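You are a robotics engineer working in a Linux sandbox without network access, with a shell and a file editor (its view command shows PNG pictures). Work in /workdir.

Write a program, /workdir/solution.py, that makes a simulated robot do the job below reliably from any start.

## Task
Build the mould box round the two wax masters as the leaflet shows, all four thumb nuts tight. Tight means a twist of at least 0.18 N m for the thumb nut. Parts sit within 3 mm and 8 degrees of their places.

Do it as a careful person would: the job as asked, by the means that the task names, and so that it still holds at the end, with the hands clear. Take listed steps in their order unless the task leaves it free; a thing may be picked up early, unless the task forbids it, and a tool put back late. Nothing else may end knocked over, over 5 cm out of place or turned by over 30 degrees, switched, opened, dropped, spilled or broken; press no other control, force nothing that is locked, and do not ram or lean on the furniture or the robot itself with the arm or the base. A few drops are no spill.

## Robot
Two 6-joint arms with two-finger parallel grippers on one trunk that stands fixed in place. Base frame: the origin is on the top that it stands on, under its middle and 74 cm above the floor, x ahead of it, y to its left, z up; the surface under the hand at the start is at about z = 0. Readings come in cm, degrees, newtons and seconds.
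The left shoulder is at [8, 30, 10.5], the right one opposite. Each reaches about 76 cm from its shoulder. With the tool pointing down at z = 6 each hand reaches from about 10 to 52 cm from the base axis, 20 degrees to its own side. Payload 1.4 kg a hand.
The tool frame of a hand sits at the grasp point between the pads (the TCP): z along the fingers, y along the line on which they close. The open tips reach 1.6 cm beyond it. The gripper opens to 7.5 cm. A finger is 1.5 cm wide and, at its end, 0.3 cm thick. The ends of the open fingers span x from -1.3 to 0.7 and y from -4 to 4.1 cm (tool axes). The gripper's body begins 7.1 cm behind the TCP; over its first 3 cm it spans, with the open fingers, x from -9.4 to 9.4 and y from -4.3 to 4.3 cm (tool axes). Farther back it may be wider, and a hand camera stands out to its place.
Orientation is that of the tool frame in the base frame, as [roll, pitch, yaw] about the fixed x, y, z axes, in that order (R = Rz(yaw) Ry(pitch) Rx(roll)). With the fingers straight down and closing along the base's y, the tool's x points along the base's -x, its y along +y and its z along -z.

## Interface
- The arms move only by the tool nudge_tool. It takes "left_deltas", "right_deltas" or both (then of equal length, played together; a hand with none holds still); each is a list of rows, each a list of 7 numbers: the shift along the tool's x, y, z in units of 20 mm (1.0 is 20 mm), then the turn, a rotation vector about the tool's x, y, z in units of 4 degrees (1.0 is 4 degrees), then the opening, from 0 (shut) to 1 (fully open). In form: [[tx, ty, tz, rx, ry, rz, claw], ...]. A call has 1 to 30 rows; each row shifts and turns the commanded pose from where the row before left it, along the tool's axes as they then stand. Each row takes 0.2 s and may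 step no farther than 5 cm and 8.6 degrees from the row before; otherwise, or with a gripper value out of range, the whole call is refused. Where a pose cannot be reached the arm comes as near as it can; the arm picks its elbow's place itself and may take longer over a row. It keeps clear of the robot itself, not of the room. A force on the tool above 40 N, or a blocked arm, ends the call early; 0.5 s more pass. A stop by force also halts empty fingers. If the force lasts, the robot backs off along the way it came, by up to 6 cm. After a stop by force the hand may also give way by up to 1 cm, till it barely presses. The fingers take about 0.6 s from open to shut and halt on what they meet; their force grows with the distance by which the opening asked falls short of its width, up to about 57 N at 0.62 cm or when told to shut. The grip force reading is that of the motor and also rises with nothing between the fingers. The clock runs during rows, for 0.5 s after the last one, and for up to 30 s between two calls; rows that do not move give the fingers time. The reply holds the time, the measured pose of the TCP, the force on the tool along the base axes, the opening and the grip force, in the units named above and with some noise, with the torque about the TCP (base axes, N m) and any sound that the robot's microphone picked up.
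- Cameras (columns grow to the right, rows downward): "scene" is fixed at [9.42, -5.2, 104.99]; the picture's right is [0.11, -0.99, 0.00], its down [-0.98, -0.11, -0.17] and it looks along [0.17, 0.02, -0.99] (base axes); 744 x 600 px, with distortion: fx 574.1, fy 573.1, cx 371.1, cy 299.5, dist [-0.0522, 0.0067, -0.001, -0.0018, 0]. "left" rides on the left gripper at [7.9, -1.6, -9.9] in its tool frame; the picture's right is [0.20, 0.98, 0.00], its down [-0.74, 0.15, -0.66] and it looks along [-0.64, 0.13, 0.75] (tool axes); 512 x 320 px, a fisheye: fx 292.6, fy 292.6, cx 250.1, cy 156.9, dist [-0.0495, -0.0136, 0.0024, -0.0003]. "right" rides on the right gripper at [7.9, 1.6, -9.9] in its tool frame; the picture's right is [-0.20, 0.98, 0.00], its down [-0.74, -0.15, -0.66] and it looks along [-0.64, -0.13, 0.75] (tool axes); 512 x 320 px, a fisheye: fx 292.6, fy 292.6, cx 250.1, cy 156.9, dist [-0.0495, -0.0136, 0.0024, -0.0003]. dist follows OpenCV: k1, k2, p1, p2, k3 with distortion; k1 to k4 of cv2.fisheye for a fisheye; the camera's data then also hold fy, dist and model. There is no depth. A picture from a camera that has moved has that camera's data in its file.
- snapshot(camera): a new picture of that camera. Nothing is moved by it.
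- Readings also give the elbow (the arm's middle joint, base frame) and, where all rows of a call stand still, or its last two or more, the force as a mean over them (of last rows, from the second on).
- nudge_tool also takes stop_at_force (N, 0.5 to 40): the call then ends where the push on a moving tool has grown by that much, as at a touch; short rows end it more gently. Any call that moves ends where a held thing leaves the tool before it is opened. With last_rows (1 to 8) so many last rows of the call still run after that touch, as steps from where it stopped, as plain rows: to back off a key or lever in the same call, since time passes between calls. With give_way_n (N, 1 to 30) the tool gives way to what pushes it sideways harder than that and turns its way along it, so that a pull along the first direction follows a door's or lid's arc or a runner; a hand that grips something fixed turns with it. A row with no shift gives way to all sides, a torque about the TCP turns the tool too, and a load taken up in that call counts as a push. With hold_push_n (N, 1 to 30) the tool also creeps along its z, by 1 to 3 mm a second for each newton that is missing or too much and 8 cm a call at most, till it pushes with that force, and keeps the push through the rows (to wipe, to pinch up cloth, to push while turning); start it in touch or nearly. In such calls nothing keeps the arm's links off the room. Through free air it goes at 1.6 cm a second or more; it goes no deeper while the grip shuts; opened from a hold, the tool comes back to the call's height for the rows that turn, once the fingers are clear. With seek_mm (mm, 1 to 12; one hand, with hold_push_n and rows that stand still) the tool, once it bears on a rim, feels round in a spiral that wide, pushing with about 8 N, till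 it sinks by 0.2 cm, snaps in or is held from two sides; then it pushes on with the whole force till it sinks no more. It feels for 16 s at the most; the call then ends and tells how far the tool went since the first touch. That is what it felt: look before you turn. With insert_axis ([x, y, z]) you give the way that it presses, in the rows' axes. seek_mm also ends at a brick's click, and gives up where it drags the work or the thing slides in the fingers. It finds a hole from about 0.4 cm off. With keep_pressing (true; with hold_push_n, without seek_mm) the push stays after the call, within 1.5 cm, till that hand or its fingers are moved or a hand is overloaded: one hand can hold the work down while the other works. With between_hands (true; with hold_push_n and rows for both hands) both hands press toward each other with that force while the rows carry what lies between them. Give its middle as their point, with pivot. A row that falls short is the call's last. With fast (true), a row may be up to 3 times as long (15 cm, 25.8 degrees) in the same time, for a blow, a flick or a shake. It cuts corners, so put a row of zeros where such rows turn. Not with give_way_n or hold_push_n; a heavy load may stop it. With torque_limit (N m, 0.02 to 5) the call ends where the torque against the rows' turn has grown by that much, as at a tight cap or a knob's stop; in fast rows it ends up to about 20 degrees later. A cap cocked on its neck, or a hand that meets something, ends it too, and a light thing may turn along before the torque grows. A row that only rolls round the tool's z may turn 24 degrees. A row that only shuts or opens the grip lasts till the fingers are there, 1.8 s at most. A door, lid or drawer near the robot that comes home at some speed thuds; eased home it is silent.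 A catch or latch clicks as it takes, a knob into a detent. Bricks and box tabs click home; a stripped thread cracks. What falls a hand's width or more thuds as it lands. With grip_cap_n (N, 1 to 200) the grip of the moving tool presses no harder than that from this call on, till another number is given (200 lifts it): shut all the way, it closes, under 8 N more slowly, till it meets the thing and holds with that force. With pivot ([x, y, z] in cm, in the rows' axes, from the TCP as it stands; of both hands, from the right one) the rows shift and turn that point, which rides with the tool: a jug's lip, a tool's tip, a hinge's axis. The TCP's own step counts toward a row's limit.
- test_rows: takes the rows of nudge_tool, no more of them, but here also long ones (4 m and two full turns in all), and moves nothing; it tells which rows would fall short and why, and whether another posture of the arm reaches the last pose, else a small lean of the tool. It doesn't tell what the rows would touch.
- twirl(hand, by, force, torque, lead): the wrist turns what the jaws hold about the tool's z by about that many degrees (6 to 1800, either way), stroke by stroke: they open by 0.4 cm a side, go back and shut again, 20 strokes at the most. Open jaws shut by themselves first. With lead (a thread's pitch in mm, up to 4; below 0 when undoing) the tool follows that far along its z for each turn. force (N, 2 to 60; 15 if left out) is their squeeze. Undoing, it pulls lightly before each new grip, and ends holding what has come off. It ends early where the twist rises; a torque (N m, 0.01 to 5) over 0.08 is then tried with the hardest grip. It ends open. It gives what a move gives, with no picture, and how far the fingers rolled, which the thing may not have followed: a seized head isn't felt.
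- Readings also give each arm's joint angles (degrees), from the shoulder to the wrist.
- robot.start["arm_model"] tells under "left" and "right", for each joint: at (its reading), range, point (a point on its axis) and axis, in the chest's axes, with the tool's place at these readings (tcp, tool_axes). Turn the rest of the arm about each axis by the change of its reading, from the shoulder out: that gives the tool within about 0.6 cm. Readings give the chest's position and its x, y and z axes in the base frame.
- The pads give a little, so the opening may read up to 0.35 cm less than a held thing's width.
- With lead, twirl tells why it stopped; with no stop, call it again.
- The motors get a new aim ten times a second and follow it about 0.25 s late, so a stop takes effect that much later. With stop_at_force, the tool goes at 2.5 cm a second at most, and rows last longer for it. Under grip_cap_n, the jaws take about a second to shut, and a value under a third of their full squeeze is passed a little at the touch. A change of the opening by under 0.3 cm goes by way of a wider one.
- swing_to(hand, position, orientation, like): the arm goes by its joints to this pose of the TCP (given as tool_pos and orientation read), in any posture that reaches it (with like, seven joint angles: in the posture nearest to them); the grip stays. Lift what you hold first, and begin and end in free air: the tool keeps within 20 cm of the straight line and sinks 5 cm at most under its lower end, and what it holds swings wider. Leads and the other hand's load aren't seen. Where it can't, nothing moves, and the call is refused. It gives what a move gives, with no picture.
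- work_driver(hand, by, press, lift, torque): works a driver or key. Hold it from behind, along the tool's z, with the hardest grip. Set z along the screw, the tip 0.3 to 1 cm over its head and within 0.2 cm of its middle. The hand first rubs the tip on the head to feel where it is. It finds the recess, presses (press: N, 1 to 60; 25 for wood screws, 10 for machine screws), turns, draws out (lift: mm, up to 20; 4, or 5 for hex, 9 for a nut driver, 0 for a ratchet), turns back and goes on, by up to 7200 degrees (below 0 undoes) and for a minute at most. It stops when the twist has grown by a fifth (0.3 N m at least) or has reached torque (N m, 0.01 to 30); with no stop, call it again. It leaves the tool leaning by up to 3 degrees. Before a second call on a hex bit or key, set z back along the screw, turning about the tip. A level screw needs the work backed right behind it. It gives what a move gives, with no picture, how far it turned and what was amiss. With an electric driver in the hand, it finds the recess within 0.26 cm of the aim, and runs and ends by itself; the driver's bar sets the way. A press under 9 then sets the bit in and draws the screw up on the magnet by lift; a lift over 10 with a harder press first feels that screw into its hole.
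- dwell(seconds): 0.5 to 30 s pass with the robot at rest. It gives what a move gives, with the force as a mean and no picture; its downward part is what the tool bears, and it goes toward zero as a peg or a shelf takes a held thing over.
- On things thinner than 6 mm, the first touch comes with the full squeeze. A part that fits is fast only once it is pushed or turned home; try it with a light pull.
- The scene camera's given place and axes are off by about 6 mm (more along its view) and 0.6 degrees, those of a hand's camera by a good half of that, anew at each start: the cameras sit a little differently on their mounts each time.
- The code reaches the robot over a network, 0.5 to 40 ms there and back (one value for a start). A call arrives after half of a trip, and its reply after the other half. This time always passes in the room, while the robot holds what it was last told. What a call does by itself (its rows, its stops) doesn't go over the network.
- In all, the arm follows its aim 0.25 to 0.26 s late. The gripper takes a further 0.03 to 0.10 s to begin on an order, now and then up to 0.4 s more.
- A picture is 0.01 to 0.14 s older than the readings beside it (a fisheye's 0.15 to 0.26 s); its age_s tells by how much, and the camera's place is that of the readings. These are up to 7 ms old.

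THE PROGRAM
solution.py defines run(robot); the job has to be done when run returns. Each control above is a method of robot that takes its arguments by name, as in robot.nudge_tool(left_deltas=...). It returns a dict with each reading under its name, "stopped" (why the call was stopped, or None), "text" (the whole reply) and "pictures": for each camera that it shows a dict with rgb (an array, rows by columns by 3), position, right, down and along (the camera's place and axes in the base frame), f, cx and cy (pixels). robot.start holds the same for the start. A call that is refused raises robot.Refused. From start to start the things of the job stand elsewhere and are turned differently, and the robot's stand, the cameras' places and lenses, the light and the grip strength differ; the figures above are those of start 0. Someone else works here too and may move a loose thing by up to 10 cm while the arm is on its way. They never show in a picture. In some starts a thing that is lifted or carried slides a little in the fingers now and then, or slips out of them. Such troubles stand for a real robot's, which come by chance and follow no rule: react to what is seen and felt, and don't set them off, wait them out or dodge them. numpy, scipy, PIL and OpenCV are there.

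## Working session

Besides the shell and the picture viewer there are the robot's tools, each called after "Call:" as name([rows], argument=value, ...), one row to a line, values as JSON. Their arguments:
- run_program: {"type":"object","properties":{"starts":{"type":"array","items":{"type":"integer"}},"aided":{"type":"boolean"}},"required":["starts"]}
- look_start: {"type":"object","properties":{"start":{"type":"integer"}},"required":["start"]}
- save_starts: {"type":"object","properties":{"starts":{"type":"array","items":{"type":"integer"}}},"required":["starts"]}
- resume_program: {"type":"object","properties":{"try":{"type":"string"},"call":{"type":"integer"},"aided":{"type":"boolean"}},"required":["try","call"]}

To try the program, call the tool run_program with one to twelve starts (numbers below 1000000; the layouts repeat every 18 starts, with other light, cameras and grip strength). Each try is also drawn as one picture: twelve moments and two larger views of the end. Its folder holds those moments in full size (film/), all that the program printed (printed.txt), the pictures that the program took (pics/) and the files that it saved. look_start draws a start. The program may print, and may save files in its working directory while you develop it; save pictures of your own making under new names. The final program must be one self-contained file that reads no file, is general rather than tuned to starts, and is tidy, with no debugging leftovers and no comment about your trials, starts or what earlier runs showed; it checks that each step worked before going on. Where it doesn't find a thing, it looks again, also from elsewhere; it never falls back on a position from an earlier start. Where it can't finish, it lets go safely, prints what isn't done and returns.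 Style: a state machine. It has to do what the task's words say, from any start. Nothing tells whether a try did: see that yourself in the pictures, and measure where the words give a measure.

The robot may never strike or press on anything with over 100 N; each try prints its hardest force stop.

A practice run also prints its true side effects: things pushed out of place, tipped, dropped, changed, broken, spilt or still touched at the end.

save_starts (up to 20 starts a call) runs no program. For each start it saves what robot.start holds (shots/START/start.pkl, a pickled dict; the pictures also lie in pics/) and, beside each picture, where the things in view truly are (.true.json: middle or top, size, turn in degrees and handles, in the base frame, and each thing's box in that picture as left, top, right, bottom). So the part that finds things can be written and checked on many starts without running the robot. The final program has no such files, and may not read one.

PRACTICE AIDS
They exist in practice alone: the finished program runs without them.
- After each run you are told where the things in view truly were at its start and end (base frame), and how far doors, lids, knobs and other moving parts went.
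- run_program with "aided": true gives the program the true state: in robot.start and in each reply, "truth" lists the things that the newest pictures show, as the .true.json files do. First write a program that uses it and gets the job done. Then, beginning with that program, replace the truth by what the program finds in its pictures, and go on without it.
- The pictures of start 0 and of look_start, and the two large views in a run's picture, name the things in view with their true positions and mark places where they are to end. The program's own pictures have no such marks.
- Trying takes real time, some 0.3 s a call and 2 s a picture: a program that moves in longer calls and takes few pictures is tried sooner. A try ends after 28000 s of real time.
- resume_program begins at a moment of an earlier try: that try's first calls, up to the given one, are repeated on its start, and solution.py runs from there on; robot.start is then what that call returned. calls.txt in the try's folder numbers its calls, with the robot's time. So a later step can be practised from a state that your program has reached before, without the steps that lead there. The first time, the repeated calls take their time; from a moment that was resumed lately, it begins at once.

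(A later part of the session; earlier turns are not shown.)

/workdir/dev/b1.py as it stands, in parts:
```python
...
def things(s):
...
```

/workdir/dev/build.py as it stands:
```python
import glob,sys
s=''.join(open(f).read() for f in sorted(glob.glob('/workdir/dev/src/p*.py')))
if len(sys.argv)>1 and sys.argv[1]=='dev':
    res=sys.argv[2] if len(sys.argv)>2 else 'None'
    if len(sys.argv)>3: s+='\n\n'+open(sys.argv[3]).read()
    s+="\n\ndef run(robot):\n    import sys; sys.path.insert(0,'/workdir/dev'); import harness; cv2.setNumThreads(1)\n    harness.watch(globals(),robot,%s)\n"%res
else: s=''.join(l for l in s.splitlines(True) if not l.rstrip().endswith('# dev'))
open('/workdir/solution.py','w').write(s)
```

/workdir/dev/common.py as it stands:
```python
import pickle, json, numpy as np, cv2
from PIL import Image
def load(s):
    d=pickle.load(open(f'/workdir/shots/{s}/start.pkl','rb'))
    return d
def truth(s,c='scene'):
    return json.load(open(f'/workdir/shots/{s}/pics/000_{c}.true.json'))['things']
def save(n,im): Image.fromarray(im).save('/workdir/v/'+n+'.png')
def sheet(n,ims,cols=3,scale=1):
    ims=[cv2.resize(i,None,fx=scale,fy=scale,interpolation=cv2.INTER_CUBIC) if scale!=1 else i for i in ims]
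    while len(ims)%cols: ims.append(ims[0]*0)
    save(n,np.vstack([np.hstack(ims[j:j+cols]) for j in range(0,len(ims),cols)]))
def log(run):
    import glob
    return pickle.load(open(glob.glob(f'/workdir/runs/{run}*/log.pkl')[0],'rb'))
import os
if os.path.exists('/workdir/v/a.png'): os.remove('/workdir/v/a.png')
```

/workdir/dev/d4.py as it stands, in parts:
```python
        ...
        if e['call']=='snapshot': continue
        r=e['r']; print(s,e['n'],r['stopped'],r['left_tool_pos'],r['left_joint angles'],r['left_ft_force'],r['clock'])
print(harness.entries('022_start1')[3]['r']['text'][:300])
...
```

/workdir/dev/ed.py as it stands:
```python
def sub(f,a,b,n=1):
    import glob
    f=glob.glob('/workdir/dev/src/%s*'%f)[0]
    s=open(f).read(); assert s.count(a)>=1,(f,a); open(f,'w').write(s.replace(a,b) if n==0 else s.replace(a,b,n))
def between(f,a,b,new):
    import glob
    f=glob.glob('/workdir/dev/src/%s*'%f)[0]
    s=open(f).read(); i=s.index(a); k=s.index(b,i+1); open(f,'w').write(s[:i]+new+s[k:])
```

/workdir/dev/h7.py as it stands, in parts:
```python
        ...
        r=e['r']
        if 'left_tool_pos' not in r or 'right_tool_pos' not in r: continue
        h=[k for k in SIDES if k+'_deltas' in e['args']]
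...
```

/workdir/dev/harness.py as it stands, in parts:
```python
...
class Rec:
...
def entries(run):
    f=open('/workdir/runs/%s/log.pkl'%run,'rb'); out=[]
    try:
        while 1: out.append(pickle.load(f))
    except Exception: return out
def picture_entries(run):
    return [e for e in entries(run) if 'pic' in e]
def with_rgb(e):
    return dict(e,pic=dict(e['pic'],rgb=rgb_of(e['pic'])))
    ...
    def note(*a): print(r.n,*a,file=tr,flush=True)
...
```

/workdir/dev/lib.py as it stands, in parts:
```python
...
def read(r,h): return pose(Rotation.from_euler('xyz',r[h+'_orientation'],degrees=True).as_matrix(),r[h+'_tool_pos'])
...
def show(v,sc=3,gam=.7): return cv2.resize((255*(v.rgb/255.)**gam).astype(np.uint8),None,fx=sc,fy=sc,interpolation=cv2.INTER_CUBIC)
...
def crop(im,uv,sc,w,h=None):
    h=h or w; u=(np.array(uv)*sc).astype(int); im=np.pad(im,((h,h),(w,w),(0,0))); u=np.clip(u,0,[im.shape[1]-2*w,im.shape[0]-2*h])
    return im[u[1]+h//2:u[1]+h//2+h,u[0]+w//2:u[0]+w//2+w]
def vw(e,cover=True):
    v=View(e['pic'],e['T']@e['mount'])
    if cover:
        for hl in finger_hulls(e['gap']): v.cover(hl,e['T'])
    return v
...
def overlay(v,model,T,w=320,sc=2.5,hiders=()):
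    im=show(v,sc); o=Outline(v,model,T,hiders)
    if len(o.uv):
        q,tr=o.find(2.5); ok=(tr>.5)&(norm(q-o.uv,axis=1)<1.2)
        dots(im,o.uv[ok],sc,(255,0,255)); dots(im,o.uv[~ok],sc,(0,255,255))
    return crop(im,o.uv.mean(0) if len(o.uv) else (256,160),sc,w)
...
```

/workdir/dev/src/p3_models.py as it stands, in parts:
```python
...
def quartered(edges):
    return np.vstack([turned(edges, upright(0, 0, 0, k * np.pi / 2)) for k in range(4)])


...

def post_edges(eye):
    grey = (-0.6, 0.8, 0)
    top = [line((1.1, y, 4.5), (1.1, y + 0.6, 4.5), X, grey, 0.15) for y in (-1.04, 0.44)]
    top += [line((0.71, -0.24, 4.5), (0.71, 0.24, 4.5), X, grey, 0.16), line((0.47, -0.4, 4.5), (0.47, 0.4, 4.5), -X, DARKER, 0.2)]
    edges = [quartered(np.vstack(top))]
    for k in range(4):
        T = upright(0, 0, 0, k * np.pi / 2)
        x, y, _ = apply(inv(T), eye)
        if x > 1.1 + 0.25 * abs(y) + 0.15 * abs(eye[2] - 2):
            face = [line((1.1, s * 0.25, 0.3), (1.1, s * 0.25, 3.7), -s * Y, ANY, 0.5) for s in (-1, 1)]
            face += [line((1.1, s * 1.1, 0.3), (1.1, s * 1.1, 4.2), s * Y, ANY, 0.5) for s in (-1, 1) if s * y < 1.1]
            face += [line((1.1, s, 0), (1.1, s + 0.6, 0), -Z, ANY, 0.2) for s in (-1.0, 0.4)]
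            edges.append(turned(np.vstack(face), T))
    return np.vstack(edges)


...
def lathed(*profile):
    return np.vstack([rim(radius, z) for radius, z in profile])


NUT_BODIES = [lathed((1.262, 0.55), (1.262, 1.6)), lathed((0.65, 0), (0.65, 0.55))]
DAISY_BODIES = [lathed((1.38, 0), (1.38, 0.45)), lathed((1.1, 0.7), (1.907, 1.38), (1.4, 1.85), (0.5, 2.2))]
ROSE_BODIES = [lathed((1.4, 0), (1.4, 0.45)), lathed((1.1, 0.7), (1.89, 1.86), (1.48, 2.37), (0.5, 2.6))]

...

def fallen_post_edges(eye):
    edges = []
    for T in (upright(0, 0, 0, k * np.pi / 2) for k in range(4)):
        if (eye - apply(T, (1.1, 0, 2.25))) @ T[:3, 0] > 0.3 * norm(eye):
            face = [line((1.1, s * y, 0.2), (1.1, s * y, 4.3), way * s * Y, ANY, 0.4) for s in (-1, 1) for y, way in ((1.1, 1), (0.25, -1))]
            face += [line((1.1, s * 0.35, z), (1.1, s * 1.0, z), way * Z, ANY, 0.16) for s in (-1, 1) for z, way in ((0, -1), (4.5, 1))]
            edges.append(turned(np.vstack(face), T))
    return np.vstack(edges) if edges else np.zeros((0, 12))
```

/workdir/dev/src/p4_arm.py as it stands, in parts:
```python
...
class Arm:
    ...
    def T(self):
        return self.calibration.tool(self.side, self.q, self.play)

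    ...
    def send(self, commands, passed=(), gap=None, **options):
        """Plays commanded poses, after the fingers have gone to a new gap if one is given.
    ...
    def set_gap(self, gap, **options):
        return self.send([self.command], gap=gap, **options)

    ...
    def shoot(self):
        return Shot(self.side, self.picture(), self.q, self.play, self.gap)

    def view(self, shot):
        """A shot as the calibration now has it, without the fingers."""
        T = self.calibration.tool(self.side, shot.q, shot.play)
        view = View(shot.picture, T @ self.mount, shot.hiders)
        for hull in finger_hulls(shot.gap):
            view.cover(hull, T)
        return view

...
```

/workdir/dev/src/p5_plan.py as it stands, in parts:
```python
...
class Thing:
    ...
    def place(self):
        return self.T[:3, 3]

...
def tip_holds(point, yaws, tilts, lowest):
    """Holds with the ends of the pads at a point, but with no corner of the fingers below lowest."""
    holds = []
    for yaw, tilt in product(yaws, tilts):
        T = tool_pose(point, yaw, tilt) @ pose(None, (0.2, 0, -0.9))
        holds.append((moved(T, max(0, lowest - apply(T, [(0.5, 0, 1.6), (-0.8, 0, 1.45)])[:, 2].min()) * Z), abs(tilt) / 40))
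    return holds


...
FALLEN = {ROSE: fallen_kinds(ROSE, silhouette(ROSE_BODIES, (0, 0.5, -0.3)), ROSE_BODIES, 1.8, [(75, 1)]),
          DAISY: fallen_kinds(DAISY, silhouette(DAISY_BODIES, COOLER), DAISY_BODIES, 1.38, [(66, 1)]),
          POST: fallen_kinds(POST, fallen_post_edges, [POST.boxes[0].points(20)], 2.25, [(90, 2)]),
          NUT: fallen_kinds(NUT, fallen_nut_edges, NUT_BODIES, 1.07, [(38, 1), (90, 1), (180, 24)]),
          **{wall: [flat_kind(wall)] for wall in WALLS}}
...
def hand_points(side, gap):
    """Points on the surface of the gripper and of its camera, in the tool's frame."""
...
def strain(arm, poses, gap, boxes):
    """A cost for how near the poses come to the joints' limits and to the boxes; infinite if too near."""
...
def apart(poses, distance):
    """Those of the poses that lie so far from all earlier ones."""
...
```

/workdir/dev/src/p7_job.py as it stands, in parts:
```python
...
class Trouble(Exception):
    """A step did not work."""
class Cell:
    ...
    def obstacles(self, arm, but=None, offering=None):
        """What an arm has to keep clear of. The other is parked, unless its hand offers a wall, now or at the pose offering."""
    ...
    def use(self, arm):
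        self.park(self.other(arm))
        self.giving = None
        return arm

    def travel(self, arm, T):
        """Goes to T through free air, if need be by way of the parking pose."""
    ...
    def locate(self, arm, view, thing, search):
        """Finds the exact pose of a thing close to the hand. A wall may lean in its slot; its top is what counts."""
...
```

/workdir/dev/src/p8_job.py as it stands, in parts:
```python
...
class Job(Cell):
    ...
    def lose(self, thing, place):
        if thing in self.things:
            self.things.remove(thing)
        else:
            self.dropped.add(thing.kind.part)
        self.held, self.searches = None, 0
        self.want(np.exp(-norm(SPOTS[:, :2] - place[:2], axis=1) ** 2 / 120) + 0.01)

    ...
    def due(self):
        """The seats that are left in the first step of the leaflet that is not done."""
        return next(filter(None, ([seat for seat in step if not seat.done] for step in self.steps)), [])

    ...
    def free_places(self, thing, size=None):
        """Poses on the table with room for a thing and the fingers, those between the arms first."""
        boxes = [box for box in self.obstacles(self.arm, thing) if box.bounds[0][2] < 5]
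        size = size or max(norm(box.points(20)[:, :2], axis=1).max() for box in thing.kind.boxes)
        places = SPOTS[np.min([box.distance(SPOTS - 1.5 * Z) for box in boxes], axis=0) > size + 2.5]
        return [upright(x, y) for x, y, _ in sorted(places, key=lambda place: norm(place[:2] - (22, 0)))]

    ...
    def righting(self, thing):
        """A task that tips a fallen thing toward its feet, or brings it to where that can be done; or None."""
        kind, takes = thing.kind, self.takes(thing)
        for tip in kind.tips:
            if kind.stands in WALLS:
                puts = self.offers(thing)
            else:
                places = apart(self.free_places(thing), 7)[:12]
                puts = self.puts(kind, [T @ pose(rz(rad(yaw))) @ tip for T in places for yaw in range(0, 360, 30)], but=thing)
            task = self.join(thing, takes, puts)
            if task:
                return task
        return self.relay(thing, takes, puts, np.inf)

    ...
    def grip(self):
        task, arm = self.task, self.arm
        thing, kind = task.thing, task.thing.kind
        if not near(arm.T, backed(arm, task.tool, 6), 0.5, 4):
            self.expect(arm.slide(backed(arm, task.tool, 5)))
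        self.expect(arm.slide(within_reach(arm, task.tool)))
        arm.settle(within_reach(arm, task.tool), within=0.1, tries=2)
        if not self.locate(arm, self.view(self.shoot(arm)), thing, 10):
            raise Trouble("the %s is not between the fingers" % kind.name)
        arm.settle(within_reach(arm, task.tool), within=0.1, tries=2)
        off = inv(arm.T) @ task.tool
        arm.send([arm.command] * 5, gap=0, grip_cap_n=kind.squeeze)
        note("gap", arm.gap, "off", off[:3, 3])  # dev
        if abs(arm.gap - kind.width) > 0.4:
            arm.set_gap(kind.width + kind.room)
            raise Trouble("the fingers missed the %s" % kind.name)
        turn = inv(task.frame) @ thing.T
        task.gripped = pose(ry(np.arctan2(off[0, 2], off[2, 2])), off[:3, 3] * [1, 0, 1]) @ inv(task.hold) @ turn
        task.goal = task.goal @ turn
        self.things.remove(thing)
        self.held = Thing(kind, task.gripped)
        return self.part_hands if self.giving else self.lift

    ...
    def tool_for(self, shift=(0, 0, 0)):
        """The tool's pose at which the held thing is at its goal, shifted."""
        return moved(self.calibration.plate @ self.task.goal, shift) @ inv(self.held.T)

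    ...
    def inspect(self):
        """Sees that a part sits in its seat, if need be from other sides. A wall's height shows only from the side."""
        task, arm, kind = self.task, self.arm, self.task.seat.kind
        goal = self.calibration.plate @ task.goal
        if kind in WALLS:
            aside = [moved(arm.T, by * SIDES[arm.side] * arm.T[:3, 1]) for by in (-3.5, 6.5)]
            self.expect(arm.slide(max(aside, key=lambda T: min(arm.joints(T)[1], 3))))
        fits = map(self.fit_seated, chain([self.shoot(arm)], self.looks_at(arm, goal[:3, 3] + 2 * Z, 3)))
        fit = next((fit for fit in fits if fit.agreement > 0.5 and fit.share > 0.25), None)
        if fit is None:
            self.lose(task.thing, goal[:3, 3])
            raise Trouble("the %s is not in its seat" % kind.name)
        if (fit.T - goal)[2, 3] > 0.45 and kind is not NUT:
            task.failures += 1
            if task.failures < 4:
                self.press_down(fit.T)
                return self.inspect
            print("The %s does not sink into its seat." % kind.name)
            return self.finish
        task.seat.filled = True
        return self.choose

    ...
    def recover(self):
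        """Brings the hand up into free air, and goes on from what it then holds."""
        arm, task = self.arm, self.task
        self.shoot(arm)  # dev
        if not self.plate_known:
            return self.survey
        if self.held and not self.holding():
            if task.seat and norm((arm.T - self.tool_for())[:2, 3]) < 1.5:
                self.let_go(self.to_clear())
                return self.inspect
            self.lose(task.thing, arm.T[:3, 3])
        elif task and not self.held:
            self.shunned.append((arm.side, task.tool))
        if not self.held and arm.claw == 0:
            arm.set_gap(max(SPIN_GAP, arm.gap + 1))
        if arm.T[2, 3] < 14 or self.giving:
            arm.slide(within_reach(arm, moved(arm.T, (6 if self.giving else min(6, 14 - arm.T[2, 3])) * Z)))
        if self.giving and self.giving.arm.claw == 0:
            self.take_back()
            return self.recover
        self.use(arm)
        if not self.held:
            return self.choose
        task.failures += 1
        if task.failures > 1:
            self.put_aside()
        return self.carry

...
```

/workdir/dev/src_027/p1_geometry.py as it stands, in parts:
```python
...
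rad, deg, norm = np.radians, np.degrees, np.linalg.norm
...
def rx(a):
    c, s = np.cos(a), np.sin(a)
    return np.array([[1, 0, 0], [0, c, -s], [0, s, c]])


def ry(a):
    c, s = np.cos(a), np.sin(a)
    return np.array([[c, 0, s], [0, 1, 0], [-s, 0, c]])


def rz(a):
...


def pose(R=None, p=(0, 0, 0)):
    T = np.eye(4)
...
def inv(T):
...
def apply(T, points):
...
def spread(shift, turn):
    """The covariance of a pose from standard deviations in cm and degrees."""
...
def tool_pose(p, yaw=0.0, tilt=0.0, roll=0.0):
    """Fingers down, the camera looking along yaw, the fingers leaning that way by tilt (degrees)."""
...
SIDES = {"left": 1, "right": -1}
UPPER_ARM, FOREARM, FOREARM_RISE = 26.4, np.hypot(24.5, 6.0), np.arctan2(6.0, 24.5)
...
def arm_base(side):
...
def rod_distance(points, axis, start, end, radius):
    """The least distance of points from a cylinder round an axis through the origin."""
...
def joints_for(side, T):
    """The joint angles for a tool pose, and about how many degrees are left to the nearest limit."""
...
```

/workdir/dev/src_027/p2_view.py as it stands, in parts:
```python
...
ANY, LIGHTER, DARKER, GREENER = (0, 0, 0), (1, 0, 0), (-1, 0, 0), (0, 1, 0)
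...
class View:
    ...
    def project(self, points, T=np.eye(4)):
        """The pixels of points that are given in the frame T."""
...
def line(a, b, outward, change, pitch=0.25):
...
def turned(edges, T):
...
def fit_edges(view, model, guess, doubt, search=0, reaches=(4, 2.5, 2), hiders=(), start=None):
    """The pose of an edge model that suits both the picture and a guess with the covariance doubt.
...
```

```bash
cd /workdir/runs; for r in 030_start4 030_start15; do echo $r; grep -h "TROUBLE\|DROP\|task\|PLACED\|SLID\|>>\|locate\|^[0-9]* gap" $r/trace.txt | cut -c1-135 | head -95; done
```

```text
030_start4
66 task rose [49.85 17.56 -0.01] left cost 2.5 tilt 10 [0.  2.6 1.6] sweep 0 lean 0 seat
69 TROUBLE the rose is not where it was
74 task fallen rose [55.   24.51 -0.01] left cost 2.5 tilt 24 [-12.16   6.94   0.  ] sweep 0 lean 0 RELAY
78 TROUBLE the fallen rose is not where it was
80 task daisy [ 18.79 -11.25  -0.02] right cost 2.9 tilt 10 [ 0.  -2.6  1.6] sweep 0 lean 0 seat
84 locate 0.90 share 1.00 level 0.15 z -0.03 lean 0.0 [ 0.01  0.01 -0.02]
86 locate 0.85 share 1.00 level 0.16 z 0.04 lean 0.0 [-0.04  0.    0.06]
87 gap 3.61 off [ 0.04  0.01 -0.06]
94 DROP daisy [ 17.   -11.     5.65]
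94 TROUBLE injected
100 task fallen daisy [ 15.39 -11.75  -0.03] right cost 3.2 tilt 44 [-22.51  -2.99   0.64] sweep 0 lean 66 RELAY
103 locate 0.81 share 1.00 level 0.22 z -0.07 lean 0.0 [-0.24  0.26 -0.04]
105 locate 0.57 share 1.00 level 0.20 z 0.05 lean 0.0 [-0.07  0.23  0.12]
108 gap 3.64 off [ 0.03  0.04 -0.07]
116 task daisy [11.04 -7.93  0.  ] right cost 2.6 tilt 10 [ 0.  -2.6  1.6] sweep 0 lean 0 seat
119 locate 0.90 share 1.00 level 0.17 z 0.00 lean 0.0 [-0. -0.  0.]
121 locate 0.83 share 1.00 level 0.17 z 0.09 lean 0.0 [-0.01 -0.    0.09]
122 gap 3.61 off [0.04 0.06 0.04]
142 PLACED daisy 0.93 share 1.00 [ 0.04  0.02 -0.  ] lean 0.3
142 task rose [55.17 24.48  0.04] left cost 4.0 tilt 19 [0.  2.6 1.6] sweep 0 lean 0 seat
147 locate 0.87 share 1.00 level 0.28 z 0.10 lean 0.1 [-0.05  0.02  0.06]
150 locate 0.75 share 1.00 level 0.29 z 0.23 lean 0.0 [0.04 0.01 0.13]
153 gap 3.51 off [-0.09  0.09 -0.18]
160 DROP rose [44.   16.    6.77]
160 TROUBLE injected
166 task fallen rose [47.73 15.12 -0.02] left cost 2.6 tilt 10 [10.11 18.38  1.2 ] sweep 0 lean 61 RELAY
169 locate 0.50 share 1.00 level 0.19 z 0.08 lean 0.0 [-0.06 -0.07  0.1 ]
173 locate 0.42 share 1.00 level 0.23 z 0.20 lean 0.0 [-0.2   0.02  0.12]
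173 TROUBLE the fallen rose is not between the fingers
175 task fallen rose [47.67 15.05  0.08] left cost 7.3 tilt 10 [10.11 18.38  1.2 ] sweep 0 lean 61 RELAY
179 locate 0.53 share 1.00 level 0.19 z -0.03 lean 0.1 [ 0.06 -0.16 -0.11]
182 locate 0.41 share 1.00 level 0.23 z 0.20 lean 0.0 [-0.09  0.19  0.22]
182 TROUBLE the fallen rose is not between the fingers
184 task fallen rose [47.73 14.89 -0.03] left cost 11.3 tilt 10 [10.11 18.38  1.2 ] sweep 0 lean 61 RELAY
188 locate 0.54 share 1.00 level 0.19 z -0.05 lean 0.1 [ 0.   -0.04 -0.02]
191 locate 0.40 share 1.00 level 0.23 z 0.26 lean 0.0 [-0.18  0.24  0.31]
191 TROUBLE the fallen rose is not between the fingers
193 task fallen rose [47.73 14.85 -0.05] left cost 15.2 tilt 10 [10.11 18.38  1.2 ] sweep 0 lean 61 RELAY
196 locate 0.50 share 1.00 level 0.19 z -0.05 lean 0.1 [-0.01  0.02 -0.  ]
199 locate 0.45 share 1.00 level 0.23 z 0.29 lean 0.0 [-0.24  0.21  0.34]
202 gap 3.56 off [-0.    0.   -0.06]
204 SLID
211 task rose [41.08 13.07  0.  ] left cost 2.4 tilt 10 [0.  2.6 1.6] sweep 0 lean 0 seat
214 locate 0.88 share 1.00 level 0.16 z 0.03 lean 0.0 [-0.01  0.    0.02]
216 locate 0.86 share 1.00 level 0.17 z 0.06 lean 0.0 [0.03 0.01 0.03]
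217 gap 3.54 off [0.05 0.02 0.18]
250 PLACED rose 0.89 share 1.00 [ 0.03 -0.01  0.05] lean 0.3
250 task post [ 22.23 -18.05   0.03] right cost 2.1 tilt 10 [ 4.  -6.   1.6] sweep 0 lean 0 seat
254 locate 0.86 share 1.00 level 0.15 z 0.04 lean 0.0 [-0.01  0.    0.02]
256 locate 0.59 share 0.99 level 0.15 z 0.06 lean 0.0 [-0.07 -0.01  0.02]
259 gap 2.13 off [-0.06  0.16 -0.2 ]
266 DROP post [ 17.   -17.     7.19]
266 TROUBLE injected
272 task fallen post [ 17.21 -20.45   0.02] right cost 5.3 tilt 40 [-21.08  11.01   2.25] sweep 0 lean 90 RELAY
275 locate 0.96 share 1.00 level 0.24 z 0.23 lean 0.0 [0.03 0.01 0.15]
279 locate 0.93 share 1.00 level 0.24 z 0.21 lean 0.0 [ 0.02  0.05 -0.02]
280 gap 2.13 off [0.02 0.02 0.12]
290 task post [11.13  4.71  0.  ] right cost 1.7 tilt 10 [-4.  -6.   1.6] sweep 0 lean 0 seat
296 locate 0.77 share 1.00 level 0.18 z 0.10 lean 0.1 [-0.01 -0.04  0.05]
300 locate 0.64 share 0.98 level 0.18 z 0.07 lean 0.1 [ 0.04 -0.02 -0.03]
303 gap 2.13 off [-0.11  0.05 -0.07]
310 DROP post [17.   -5.    8.43]
310 TROUBLE injected
316 task fallen post [20.15 -0.44  0.01] right cost 2.6 tilt 10 [-12.05   6.98   0.  ] sweep 0 lean 0 RELAY
319 locate 0.98 share 1.00 level 0.14 z 0.07 lean 0.0 [0.52 0.04 0.02]
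322 locate 0.89 share 0.96 level 0.14 z 0.15 lean 0.0 [-0.09  0.04  0.08]
323 gap 2.13 off [ 0.06 -0.01 -0.15]
331 task fallen post [19.96  1.08  0.  ] right cost 4.6 tilt 44 [ -8.32 -14.94   2.25] sweep 0 lean 90 RELAY
334 locate 0.84 share 1.00 level 0.16 z 0.10 lean 0.1 [-0.01 -0.03  0.1 ]
338 locate 0.00 share 0.00 level 0.17 z 0.10 lean 0.0 [0. 0. 0.]
338 TROUBLE the fallen post is not between the fingers
340 task fallen post [19.96  1.05  0.1 ] left cost 4.8 tilt 44 [-19.1   18.37   2.25] sweep 0 lean 90 RELAY
344 locate 0.92 share 1.00 level 0.18 z 0.05 lean 0.1 [ 0.1   0.05 -0.04]
346 locate 0.00 share 0.00 level 0.17 z 0.05 lean 0.0 [0. 0. 0.]
346 TROUBLE the fallen post is not between the fingers
348 task fallen post [20.05  1.11  0.05] left cost 8.5 tilt 44 [-19.1   18.37   2.25] sweep 0 lean 90 RELAY
352 locate 0.93 share 1.00 level 0.19 z 0.07 lean 0.1 [ 0.08 -0.02  0.02]
356 locate 0.00 share 0.00 level 0.17 z 0.07 lean 0.0 [0. 0. 0.]
356 TROUBLE the fallen post is not between the fingers
358 task fallen post [20.13  1.08  0.07] right cost 8.8 tilt 44 [ -8.32 -14.94   2.25] sweep 0 lean 90 RELAY
362 locate 0.81 share 1.00 level 0.17 z 0.13 lean 0.1 [-0.22 -0.1   0.06]
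366 locate 0.00 share 0.00 level 0.17 z 0.13 lean 0.0 [0. 0. 0.]
366 TROUBLE the fallen post is not between the fingers
368 task fallen post [19.91  0.98  0.13] right cost 12.4 tilt 44 [ -8.32 -14.94   2.25] sweep 0 lean 90 RELAY
371 locate 0.82 share 1.00 level 0.16 z 0.11 lean 0.0 [ 0.05  0.01 -0.02]
375 locate 0.00 share 0.00 level 0.17 z 0.11 lean 0.0 [0. 0. 0.]
375 TROUBLE the fallen post is not between the fingers
377 task fallen post [19.96  0.99  0.11] left cost 12.8 tilt 44 [-19.1   18.37   2.25] sweep 0 lean 90 RELAY
381 locate 0.92 share 1.00 level 0.18 z 0.04 lean 0.1 [ 0.14  0.05 -0.07]
385 locate 0.00 share 0.00 level 0.17 z 0.04 lean 0.0 [0. 0. 0.]
385 TROUBLE the fallen post is not between the fingers
387 task fallen post [20.11  1.04  0.04] left cost 16.5 tilt 44 [-19.1   18.37   2.25] sweep 0 lean 90 RELAY
390 locate 0.93 share 1.00 level 0.18 z 0.05 lean 0.1 [0.   0.09 0.01]
393 locate 0.00 share 0.00 level 0.17 z 0.05 lean 0.0 [0. 0. 0.]
393 TROUBLE the fallen post is not between the fingers
030_start15
143 task rose [14.06 -2.49 -0.01] right cost 2.3 tilt 10 [0.  2.6 1.6] sweep 0 lean 0 seat
146 locate 0.87 share 1.00 level 0.16 z -0.02 lean 0.0 [ 0.    0.   -0.01]
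149 locate 0.81 share 1.00 level 0.16 z 0.06 lean 0.1 [ 0.   -0.    0.08]
150 gap 3.5 off [-0.08 -0.02 -0.11]
157 DROP rose [17.  -2.   7.8]
157 TROUBLE injected
163 task fallen rose [16.98 -2.78  0.01] right cost 2.8 tilt 36 [-28.83 -13.52   1.33] sweep 0 lean 75 RELAY
166 locate 0.70 share 1.00 level 0.17 z 0.02 lean 0.0 [ 0.01 -0.03  0.02]
171 locate 0.51 share 1.00 level 0.17 z 0.02 lean 0.0 [ 0.03 -0.05  0.01]
174 gap 3.51 off [-0.07 -0.09 -0.13]
182 task rose [  4.6  -13.97   0.  ] right cost 2.4 tilt 10 [0.  2.6 1.6] sweep 0 lean 0 seat
185 locate 0.91 share 1.00 level 0.20 z -0.03 lean 0.0 [ 0.01  0.01 -0.01]
187 locate 0.83 share 1.00 level 0.20 z 0.04 lean 0.1 [-0.    0.01  0.06]
188 gap 3.49 off [-0.03  0.08 -0.13]
207 PLACED rose 0.86 share 1.00 [0.07 0.05 0.07] lean 0.5
207 task daisy [28.56 14.77 -0.  ] left cost 2.9 tilt 10 [ 0.  -2.6  1.6] sweep 0 lean 0 seat
211 locate 0.90 share 1.00 level 0.15 z -0.09 lean 0.0 [ 0.07 -0.03 -0.09]
213 locate 0.84 share 1.00 level 0.15 z 0.02 lean 0.0 [-0.02  0.06  0.11]
215 gap 3.63 off [ 0.    0.05 -0.08]
222 DROP daisy [20.   16.    8.89]
222 TROUBLE injected
228 task fallen daisy [20.32 15.46 -0.01] left cost 2.8 tilt 24 [-11.19   8.98   0.64] sweep 0 lean 66 RELAY
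231 locate 0.84 share 1.00 level 0.20 z -0.02 lean 0.0 [ 0.   -0.   -0.02]
234 locate 0.75 share 1.00 level 0.20 z -0.02 lean 0.0 [-0.03 -0.09 -0.  ]
237 gap 3.64 off [-0.12  0.   -0.05]
242   >> left hand out of reach, approached as far as the arm can: row 4 (row 4: the arm would meet the robot's body; short by 0.
242 TROUBLE out of reach
247   >> left hand out of reach, approached as far as the arm can: row 4 (row 4: the arm would meet the robot's body; short by 0.
247 TROUBLE out of reach
256 task fallen daisy [20.49 15.41 -0.02] left cost 2.7 tilt 24 [-11.17  -0.02   0.64] sweep 0 lean 66 RELAY
259 locate 0.85 share 1.00 level 0.20 z -0.00 lean 0.0 [ 0.01 -0.01 -0.  ]
262 locate 0.71 share 1.00 level 0.20 z -0.08 lean 0.0 [-0.08 -0.11 -0.08]
265 gap 3.63 off [ 0.02  0.01 -0.08]
273 task daisy [20.2   0.59  0.  ] left cost 2.6 tilt 10 [ 0.  -2.6  1.6] sweep 0 lean 0 seat
276 locate 0.86 share 1.00 level 0.14 z -0.05 lean 0.0 [ 0.02 -0.02 -0.04]
279 locate 0.84 share 1.00 level 0.15 z 0.01 lean 0.0 [0.01 0.06 0.06]
280 gap 3.64 off [ 0.07  0.02 -0.03]
300 PLACED daisy 0.93 share 0.86 [ 0.04 -0.02 -0.13] lean 0.6
300 task post [39.02 29.13  0.01] left cost 2.0 tilt 10 [4.  6.  1.6] sweep 0 lean 0 seat
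304 locate 0.92 share 1.00 level 0.19 z 0.06 lean 0.1 [-0.02  0.01  0.03]
307 locate 0.79 share 0.97 level 0.19 z 0.11 lean 0.1 [0.03 0.01 0.05]
309 gap 2.11 off [-0.03  0.06 -0.15]
316 DROP post [38.   22.    8.96]
316 TROUBLE injected
322 task post [46.63 16.55  0.02] left cost 1.9 tilt 10 [-4.   6.   1.6] sweep 0 lean 0 seat
325 locate 0.86 share 1.00 level 0.18 z 0.03 lean 0.0 [-0.01 -0.    0.01]
328 locate 0.75 share 0.99 level 0.18 z 0.03 lean 0.1 [ 0.06  0.08 -0.  ]
331 gap 2.11 off [-0.02 -0.05 -0.22]
338 DROP post [41.  19.   7.7]
338 TROUBLE injected
344 task fallen post [33.17 22.91  0.  ] left cost 4.8 tilt 44 [-19.02  15.82   2.25] sweep 0 lean 90 RELAY
347 locate 0.00 share 0.00 level 0.20 z 0.16 lean 0.1 [-0.08  0.03  0.16]
347 TROUBLE the fallen post is not where it was
349 task fallen post [38.56 20.17 -0.  ] left cost 4.6 tilt 44 [-19.02  15.82   2.25] sweep 0 lean 90 RELAY
352 locate 0.82 share 1.00 level 0.19 z 0.08 lean 0.0 [-0.11 -0.03  0.09]
355 locate 0.00 share 0.00 level 0.19 z 0.08 lean 0.0 [0. 0. 0.]
355 TROUBLE the fallen post is not between the fingers
357 task fallen post [38.46 20.15  0.08] left cost 8.5 tilt 44 [-19.02  15.82   2.25] sweep 0 lean 90 RELAY
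360 locate 0.00 share 0.00 level 0.19 z 0.08 lean 0.0 [0. 0. 0.]
360 TROUBLE the fallen post is not where it was
365 task fallen post [33.19 22.95 -0.03] left cost 8.8 tilt 44 [-19.02  15.82   2.25] sweep 0 lean 90 RELAY
368 locate 0.00 share 0.00 level 0.20 z 0.06 lean 0.1 [-0.12 -0.06  0.09]
368 TROUBLE the fallen post is not where it was
375 task fallen post [38.49 20.2   0.02] left cost 12.6 tilt 44 [-19.02  15.82   2.25] sweep 0 lean 90 RELAY
378 locate 0.00 share 0.00 level 0.19 z 0.07 lean 0.1 [-0.01  0.04  0.06]
378 TROUBLE the fallen post is not where it was
383 task fallen post [33.18 22.93 -0.02] left cost 12.8 tilt 44 [-19.02  15.82   2.25] sweep 0 lean 90 RELAY
386 locate 0.00 share 0.00 level 0.20 z 0.07 lean 0.1 [-0.12 -0.06  0.08]
386 TROUBLE the fallen post is not where it was
388 task fallen post [38.54 20.24  0.01] left cost 16.6 tilt 44 [-19.02  15.82   2.25] sweep 0 lean 90 RELAY
391 locate 0.82 share 1.00 level 0.19 z 0.07 lean 0.0 [-0.06 -0.11  0.05]
393 locate 0.00 share 0.00 level 0.19 z 0.07 lean 0.0 [0. 0. 0.]
393 TROUBLE the fallen post is not between the fingers
395 task fallen post [38.49 20.14  0.07] left cost 20.5 tilt 44 [-19.02  15.82   2.25] sweep 0 lean 90 RELAY
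398 locate 0.82 share 1.00 level 0.19 z 0.05 lean 0.0 [ 0.07  0.02 -0.01]
401 locate 0.00 share 0.00 level 0.19 z 0.05 lean 0.0 [0. 0. 0.]
401 TROUBLE the fallen post is not between the fingers
403 task fallen post [38.55 20.15  0.05] left cost 24.5 tilt 44 [-19.02  15.82   2.25] sweep 0 lean 90 RELAY
406 locate 0.80 share 1.00 level 0.19 z 0.02 lean 0.0 [ 0.05 -0.04 -0.03]
408 locate 0.00 share 0.00 level 0.19 z 0.02 lean 0.0 [0. 0. 0.]
408 TROUBLE the fallen post is not between the fingers
410 task fallen post [38.61 20.11  0.02] left cost 28.6 tilt 44 [-19.02  15.82   2.25] sweep 0 lean 90 RELAY
414 locate 0.81 share 1.00 level 0.19 z 0.05 lean 0.0 [-0.06  0.04  0.03]
418 locate 0.00 share 0.00 level 0.19 z 0.05 lean 0.0 [0. 0. 0.]
418 TROUBLE the fallen post is not between the fingers
420 task fallen post [38.54 20.15  0.05] left cost 32.6 tilt 44 [-19.02  15.82   2.25] sweep 0 lean 90 RELAY
423 locate 0.80 share 1.00 level 0.19 z 0.04 lean 0.0 [ 0.06 -0.04 -0.01]
426 locate 0.00 share 0.00 level 0.19 z 0.04 lean 0.0 [0. 0. 0.]
426 TROUBLE the fallen post is not between the fingers
428 task fallen post [38.6  20.11  0.04] left cost 36.6 tilt 44 [-19.02  15.82   2.25] sweep 0 lean 90 RELAY
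431 locate 0.79 share 1.00 level 0.19 z 0.04 lean 0.0 [-0.02  0.01  0.  ]
435 locate 0.00 share 0.00 level 0.19 z 0.04 lean 0.0 [0. 0. 0.]
435 TROUBLE the fallen post is not between the fingers
437 task fallen post [38.58 20.12  0.04] left cost 40.6 tilt 44 [-19.02  15.82   2.25] sweep 0 lean 90 RELAY
440 locate 0.00 share 0.00 level 0.19 z 0.04 lean 0.0 [0. 0. 0.]
```

```bash
cd /workdir/dev; cat f1.py | head -30; cat > i9.py <<'E'
from f1 import *
KN={k.name:k for ks in FALLEN.values() for k in ks[:1]}
ims=[]
for run,ns in (('030_start4',(105,169,173,182,199,338,346)),('030_start15',(166,171,234,347,355,360,368))):
    E={e['n']:e for e in harness.picture_entries(run)}
    for n in ns:
        e=E[n]; v=vw(harness.with_rgb(e)); nm,T=min(((nm,T) for nm,T in e['things'] if nm in KN),key=lambda a:norm(a[1][:3,3]-e['T'][:3,3]))
        k=KN[nm]; im=overlay(v,k.edges,T,260,2.5) if len(k.edges(apply(inv(T),v.T[:3,3]))) else crop(show(v,2.5),v.project(T[None,:3,3]+Z)[0],2.5,260)
        ims.append(im)
sheet('a',ims,7)
e=[e for e in harness.entries('030_start15') if e['n']==242][0]; print(e['r']['text'][-500:]); print(e['r']['left_joint angles'],e['r']['left_tool_pos'],e['r']['left_orientation'])
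E
python3 i9.py
```

```text
from common import *
from lib import *
import harness,sys
K={k.name:k for k in (ROSE,DAISY,POST,LONG_WALL,SHORT_WALL,FRAME,NUT)}
def pics(run,ns,sc=1.6,over=True):
    E={e['n']:e for e in harness.picture_entries(run)}; ims=[]
    for n in ns:
        n=min(E,key=lambda k:abs(k-n)); e=harness.with_rgb(E[n]); v=vw(e); im=show(v,sc)
        if over and e['held']:
            k=K[e['held'][0]]; o=Outline(v,k.held_edges or k.edges,e['T']@e['held'][1]); dots(im,o.uv,sc,(255,0,255),1)
        cv2.putText(im,'%d %s'%(n,e['state']),(5,20),0,.7,(255,0,0),2); ims.append(im)
    return ims
if __name__=='__main__':
    sheet('a',pics(sys.argv[1],map(int,sys.argv[2:])),2)
 body; short by 0.9 cm and 0.0 degrees)
right_tool_pos: [24.74, -33.52, 18.04]
right_orientation: [-178.3, 13.4, -175.1]
right_ft_force: [0.5, 0.4, -0.4]
right_ft_torque: [-0.02, -0.01, -0.03]
right_finger_gap: 4.49
right_grasp_force: 0.0
right_joint angles: [-8.9, -19.0, 0.0, 106.7, 78.8, 88.4, -13.5]
right_elbow: [-0.5, -28.99, 35.52]
left joints allow a turn about the tool's z of: [120.0, 0.0]
chest position: [-0.0, -0.01, 10.49]
chest axes: [[1.0, 0.0, 0.0], [0.0, 1.0, 0.0], [0.0, 0.0, 1.0]]
[53.1, -33.7, 0.0, 155.0, 15.9, 86.5, -4.5] [20.16, 10.02, 4.25] [179.4, 42.8, 120.8]
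```

View /workdir/v/a.png

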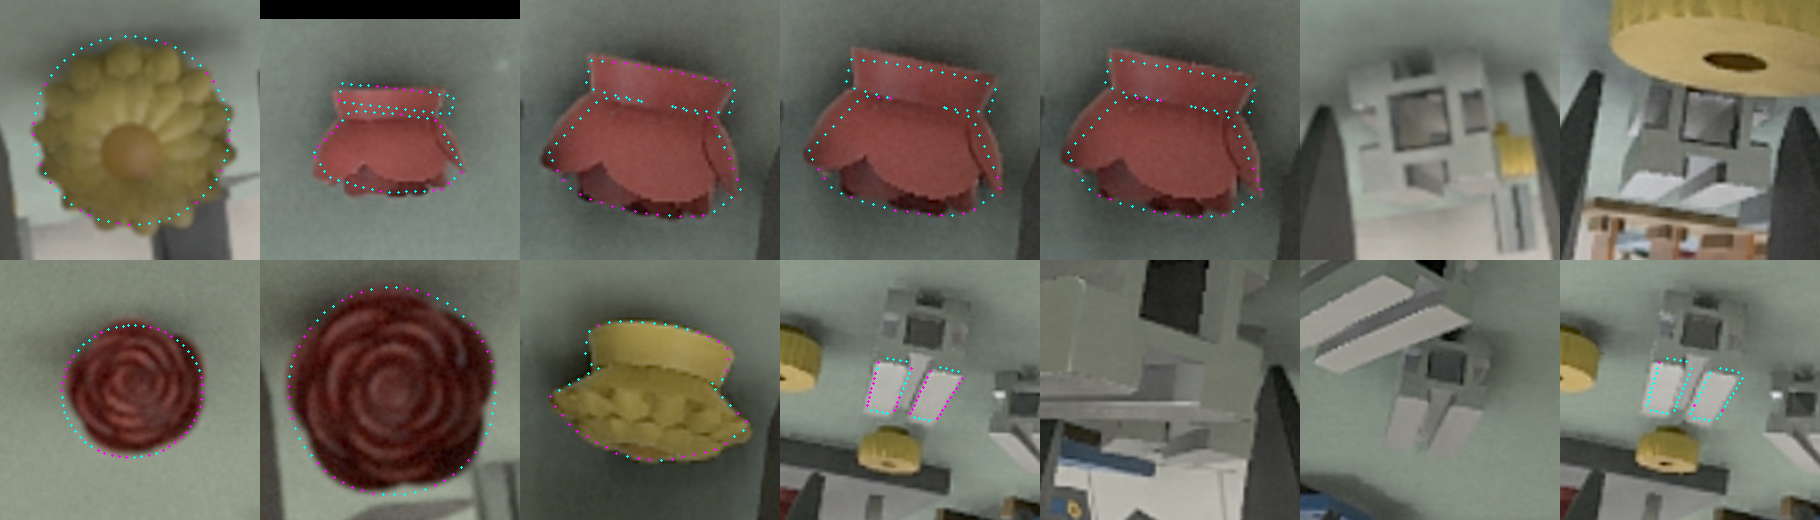

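```bash
cd /workdir/dev; python3 - <<'E'
from ed import *
sub('p3',"ROSE_BODIES = [lathed((1.4, 0), (1.4, 0.45)), lathed((1.1, 0.7), (1.89, 1.86), (1.48, 2.37), (0.5, 2.6))]","ROSE_BODIES = [lathed((1.38, 0), (1.38, 0.65)), lathed((1.3, 0.65), (1.68, 1.15), (1.9, 1.86), (1.5, 2.4), (0.5, 2.6))]")
sub('p3',"DAISY_BODIES = [lathed((1.38, 0), (1.38, 0.45)), lathed((1.1, 0.7), (1.907, 1.38), (1.4, 1.85), (0.5, 2.2))]","DAISY_BODIES = [lathed((1.38, 0), (1.38, 0.65)), lathed((1.3, 0.65), (1.907, 1.38), (1.4, 1.85), (0.5, 2.2))]")
between('p3',"def post_edges","    for k in range(4):",'''def post_end(change):
    end = [line((1.1, y, 4.5), (1.1, y + 0.6, 4.5), X, change, 0.15) for y in (-1.04, 0.44)]
    end += [line((0.71, -0.24, 4.5), (0.71, 0.24, 4.5), X, change, 0.16), line((0.47, -0.4, 4.5), (0.47, 0.4, 4.5), -X, DARKER, 0.2)]
    return quartered(np.vstack(end))


def post_edges(eye):
    edges = [post_end((-0.6, 0.8, 0))]
''')
sub('p3',"""def fallen_post_edges(eye):
    edges = []
""","""def fallen_post_edges(eye):
    ends = (np.eye(4), pose(rx(np.pi), 4.5 * Z))
    edges = [turned(post_end(ANY), T) for T in ends if apply(inv(T), eye)[2] > 4.5 + 0.6 * norm(eye - 2.25 * Z)]
""")
sub('p5',"abs(tilt) / 40))","abs(tilt + 10) / 40))")
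sub('p8',"""        if thing in self.things:
            self.things.remove(thing)
        else:
            self.dropped.add(thing.kind.part)
""","""        if thing in self.things:
            self.things.remove(thing)
""")
sub('p8',"            self.lose(task.thing, goal[:3, 3])\n","            self.dropped.add(kind)\n            self.lose(task.thing, goal[:3, 3])\n")
sub('p8',"            self.lose(task.thing, arm.T[:3, 3])\n","            self.dropped.add(self.held.kind.part)\n            self.lose(task.thing, arm.T[:3, 3])\n")
sub('p8',"if not self.locate(arm, self.view(self.shoot(arm)), thing, 10):","if not self.locate(arm, self.view(self.shoot(arm)), thing, 10) and not kind.stands:")
E
cat >> i9.py <<'E'
T=read(e['r'],'left'); q=joints_for('left',T)[0]
P=apply(inv(pose(rz(q[0]), arm_base('left'))) @ T, hand_points('left', 3.8))
print(deg(q),rod_distance(P, Z, -10.5, -2, 4.7), rod_distance(P - 2 * X, Y, -5, 5, 4.6), rod_distance(P - 2 * X, ry(q[1])[:, 2], 0, UPPER_ARM, 2.15))
print(apply(T,hand_points('left',3.8)).min(0))
for run,ns in (('030_start4',(105,169,173,182,199,338,346)),('030_start15',(166,171,234,347,355,360,368))):
    E={e['n']:e for e in harness.picture_entries(run)}
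    for n in ns:
        e=E[n]; v=vw(harness.with_rgb(e)); nm,T=min(((nm,T) for nm,T in e['things'] if nm in KN),key=lambda a:norm(a[1][:3,3]-e['T'][:3,3]))
        f=max((fit_edges(v,KN[nm].edges,T,spread([.5,.5,.2],[.3,.3,10]),s,(5,3,2,2)) for s in (0,10,20)),key=lambda f:f.agreement); print(n,nm,'%.2f'%f.agreement,(f.T-T)[:3,3],end=' | ')
E
python3 i9.py | tail -3; grep -h -B3 -A1 "robot's body" /workdir/runs/0[12]*/trace.txt | grep -c "robot's body"
```

```text
[-53.06 -33.66  64.94  16.04  -3.57   4.51] 3.9611903678652594 3.1377990032257133 7.276536466946046
[8.86 4.89 2.7 ]
105 fallen daisy 0.58 [-0.08  0.23  0.11] | 169 fallen rose 0.73 [ 0.01 -0.12 -0.06] | 173 fallen rose 0.67 [-0.08 -0.03 -0.1 ] | 182 fallen rose 0.63 [-0.06  0.08 -0.05] | 199 fallen rose 0.64 [-0.1   0.09 -0.06] | 338 fallen post 0.63 [-0.05 -0.14  0.04] | 346 fallen post 0.64 [ 0.19 -0.21 -0.02] | 166 fallen rose 0.67 [-0.07 -0.2  -0.  ] | 171 fallen rose 0.51 [ 0.04 -0.08 -0.  ] | 234 fallen daisy 0.73 [-0.03 -0.09 -0.09] | 347 fallen post 0.81 [-0.02  0.08  0.17] | 355 fallen post 0.34 [-0.01 -0.15 -0.01] | 360 fallen post 0.71 [0.03 0.15 0.04] | 368 fallen post 0.83 [-0.06 -0.05  0.15] | 7
```

```bash
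cd /workdir/dev; python3 - <<'E'
from ed import *
sub('p8',"places = apart(self.free_places(thing), 7)[:12]","places = [T for T in apart(self.free_places(thing), 7) if all(norm(T[:3, 3] - arm_base(side)) > 30 for side in SIDES)][:10]")
E
cat > x_loop.py <<'E'
LIMITS=(LIM,14)
ORDER=[globals()[k] for k in KINDS]
_carry=Job.carry
Job.due=property(lambda self:[s for s in self.seats if s.kind is ORDER[getattr(self,'turn',0)%len(ORDER)]] if not getattr(self,'last_kind',None) else [s for s in self.seats if s.kind is self.last_kind])
def carry(self):
    task,arm,kind=self.task,self.arm,self.held.kind
    rng = self.rng = getattr(self, 'rng', None) or np.random.default_rng(int(self.calibration.x[-3] * 1000))
    if task.seat:
        handed=self.giving; self.use(arm)
        note('TRUTH in hand',(arm.T@self.held.T)[:3,3],[(t['centre'],t.get('tilt'),t.get('turn')) for t in self.robot.last.get('truth',[]) if norm(np.array(t['centre'])-arm.T[:3,3])<6])
        boxes=self.obstacles(arm); a,b=arm.T[:3,3],self.tool_for()[:3,3]; mid=a+rng.uniform(.1,.8)*(b-a)
        for P in sorted(self.free_places(self.held,4.5),key=lambda P:norm(P[:2,3]-mid[:2]))[:20]:
            for _ in range(20):
                if kind in WALLS: T=tool_pose(P[:3,3]+8*Z,rng.uniform(-180,180),15,rng.choice([-20,20]))
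                else: T=tool_pose(P[:3,3]+rng.uniform(5,9)*Z,rng.uniform(-180,180),rng.choice([-45,-35,60,70]),rng.uniform(-30,30))
                if strain(arm,[T],5,boxes)<2: break
            else: continue
            break
        self.travel(arm,T); arm.set_gap(kind.width+1.5); self.robot.dwell(seconds=1); arm.send([arm.command]*4,gap=0); self.shoot(arm)
        note('DROP',kind.name,T[:3,3]); self.troubles-=1; self.last_kind=kind; self.turn=getattr(self,'turn',0)+1
        raise Trouble('injected')
    return _carry(self)
_seating=Job.seating
def seating(self,things):
    if getattr(self,'last_kind',None):
        note('STANDING or left',self.last_kind.name,[(t.kind.name,t.place.round()) for t in self.things if t.kind.stands]); self.last_kind=None
        things=[t for t in self.things if t.kind is self.due[0].kind]
    return _seating(self,things)
Job.carry,Job.seating=carry,seating
E
(echo "LIM=900; KINDS=['LONG_WALL','SHORT_WALL']"; cat x_loop.py) > /tmp/x.py; python3 build.py dev None /tmp/x.py
```

```text
(no output)
```

Call:
run_program(starts=[4,14], aided=true)

```text
start 4: the program ran to its end; ended at 901 s after 458 calls; force stops 0; side effects: mb wall is still touched; picture: runs/031_start4/film.png
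truly, at the start (base frame, cm): red master rose middle [49.8, 18.3, 1.3], turned -164.0 degrees; grooved post middle [22.7, -17.7, 2.3], turned -2.0 degrees; grooved post middle [19.6, 36.8, 2.3], turned -25.0 degrees; grooved post middle [35.3, 18.5, 2.3], turned -132.0 degrees; grooved post middle [35.2, 28.4, 2.3], turned -76.0 degrees; long amber wall middle [33.8, -34.8, 3.0], turned -96.0 degrees; long amber wall middle [29.6, -34.3, 3.0], turned -96.0 degrees; short amber wall middle [25.4, -33.8, 3.0], turned -96.0 degrees; short amber wall middle [21.2, -33.4, 3.0], turned -96.0 degrees; blue top frame middle [47.6, -4.3, 1.6], turned -89.0 degrees; thumb nut middle [26.1, 7.2, 0.8], turned 125.0 degrees; thumb nut middle [31.2, 23.3, 0.8], turned -165.0 degrees; thumb nut middle [45.8, 8.2, 0.8], turned 39.0 degrees; thumb nut middle [19.7, 8.4, 0.8], turned 172.0 degrees; wall rest middle [27.5, -34.1, 0.9], turned -96.0 degrees; mould box plate middle [32.5, -5.5, 4.1], turned -90.0 degrees
truly, at the end (base frame, cm): red master rose middle [49.8, 18.3, 1.3], turned -164.0 degrees; grooved post middle [22.7, -17.7, 2.3], turned -2.0 degrees; grooved post middle [19.6, 36.8, 2.3], turned -25.0 degrees; grooved post middle [35.3, 18.5, 2.3], turned -132.0 degrees; grooved post middle [35.2, 28.4, 2.3], turned -76.0 degrees; long amber wall middle [33.7, -34.8, 3.0], turned -96.0 degrees; long amber wall middle [38.3, 7.5, 11.0], turned 1.0 degrees; short amber wall middle [25.4, -33.8, 3.0], turned -96.0 degrees; short amber wall middle [21.2, -33.4, 3.0], turned -96.0 degrees; blue top frame middle [47.6, -4.3, 1.6], turned -88.0 degrees; thumb nut middle [25.8, 7.3, 0.8], turned 133.0 degrees; thumb nut middle [31.2, 23.3, 0.8], turned -165.0 degrees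; thumb nut middle [45.8, 8.2, 0.8], turned 39.0 degrees; thumb nut middle [19.7, 8.4, 0.8], turned 172.0 degrees; frame rest middle [47.6, -4.3, 0.6], turned -89.0 degrees; mould box plate middle [32.5, -5.5, 4.1], turned -90.0 degrees
carry: injected
carry: injected
carry: injected
carry: injected
carry: injected
clock 901 cpu 203 calls 458

start 14: the program ran to its end; ended at 903 s after 413 calls; force stops 1, the hardest at 40 N; side effects: mb wall is still touched; picture: runs/031_start14/film.png
truly, at the start (base frame, cm): red master rose middle [16.4, -3.3, 1.3], turned -79.0 degrees; yellow master daisy middle [20.8, -13.8, 1.1], turned 31.0 degrees; grooved post middle [16.5, 3.6, 2.3], turned -86.0 degrees; grooved post middle [29.6, 13.6, 2.3], turned -45.0 degrees; grooved post middle [45.7, 26.6, 2.3], turned 112.0 degrees; grooved post middle [22.1, 29.5, 2.3], turned 20.0 degrees; long amber wall middle [43.4, -18.9, 3.0], turned -80.0 degrees; long amber wall middle [39.2, -19.6, 3.0], turned -80.0 degrees; short amber wall middle [35.1, -20.3, 3.0], turned -80.0 degrees; short amber wall middle [30.9, -21.0, 3.0], turned -80.0 degrees; blue top frame middle [47.8, 0.1, 1.6], turned -84.0 degrees; thumb nut middle [27.3, 30.4, 0.8], turned 79.0 degrees; thumb nut middle [37.7, 30.5, 0.8], turned 14.0 degrees; thumb nut middle [7.1, 8.7, 0.8], turned -87.0 degrees; thumb nut middle [47.8, 20.3, 0.8], turned 5.0 degrees; wall rest middle [37.1, -20.0, 0.9], turned -80.0 degrees
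truly, at the end (base frame, cm): yellow master daisy middle [20.7, -13.7, 1.1], turned 31.0 degrees; grooved post middle [16.5, 3.6, 2.3], turned -86.0 degrees; grooved post middle [29.6, 13.6, 2.3], turned -45.0 degrees; grooved post middle [45.7, 26.6, 2.3], turned 112.0 degrees; grooved post middle [22.1, 29.5, 2.3], turned 20.0 degrees; long amber wall middle [43.4, -18.9, 3.0], turned -80.0 degrees; long amber wall middle [14.3, -9.2, 0.2], turned -75.0 degrees; short amber wall middle [35.1, 12.9, 11.4], turned 140.0 degrees; short amber wall middle [30.9, -21.0, 3.0], turned -80.0 degrees; blue top frame middle [47.8, 0.1, 1.6], turned -84.0 degrees; thumb nut middle [27.3, 30.4, 0.8], turned 79.0 degrees; thumb nut middle [37.7, 30.5, 0.8], turned 14.0 degrees; thumb nut middle [7.1, 8.7, 0.8], turned -87.0 degrees; thumb nut middle [47.8, 20.3, 0.8], turned 5.0 degrees; mould box plate middle [32.5, -0.5, 4.1], turned -90.0 degrees; frame rest middle [47.8, 0.1, 0.6], turned -84.0 degrees
carry: injected
carry: injected
carry: injected
carry: injected
carry: there is no free way
clock 903 cpu 299 calls 413
```

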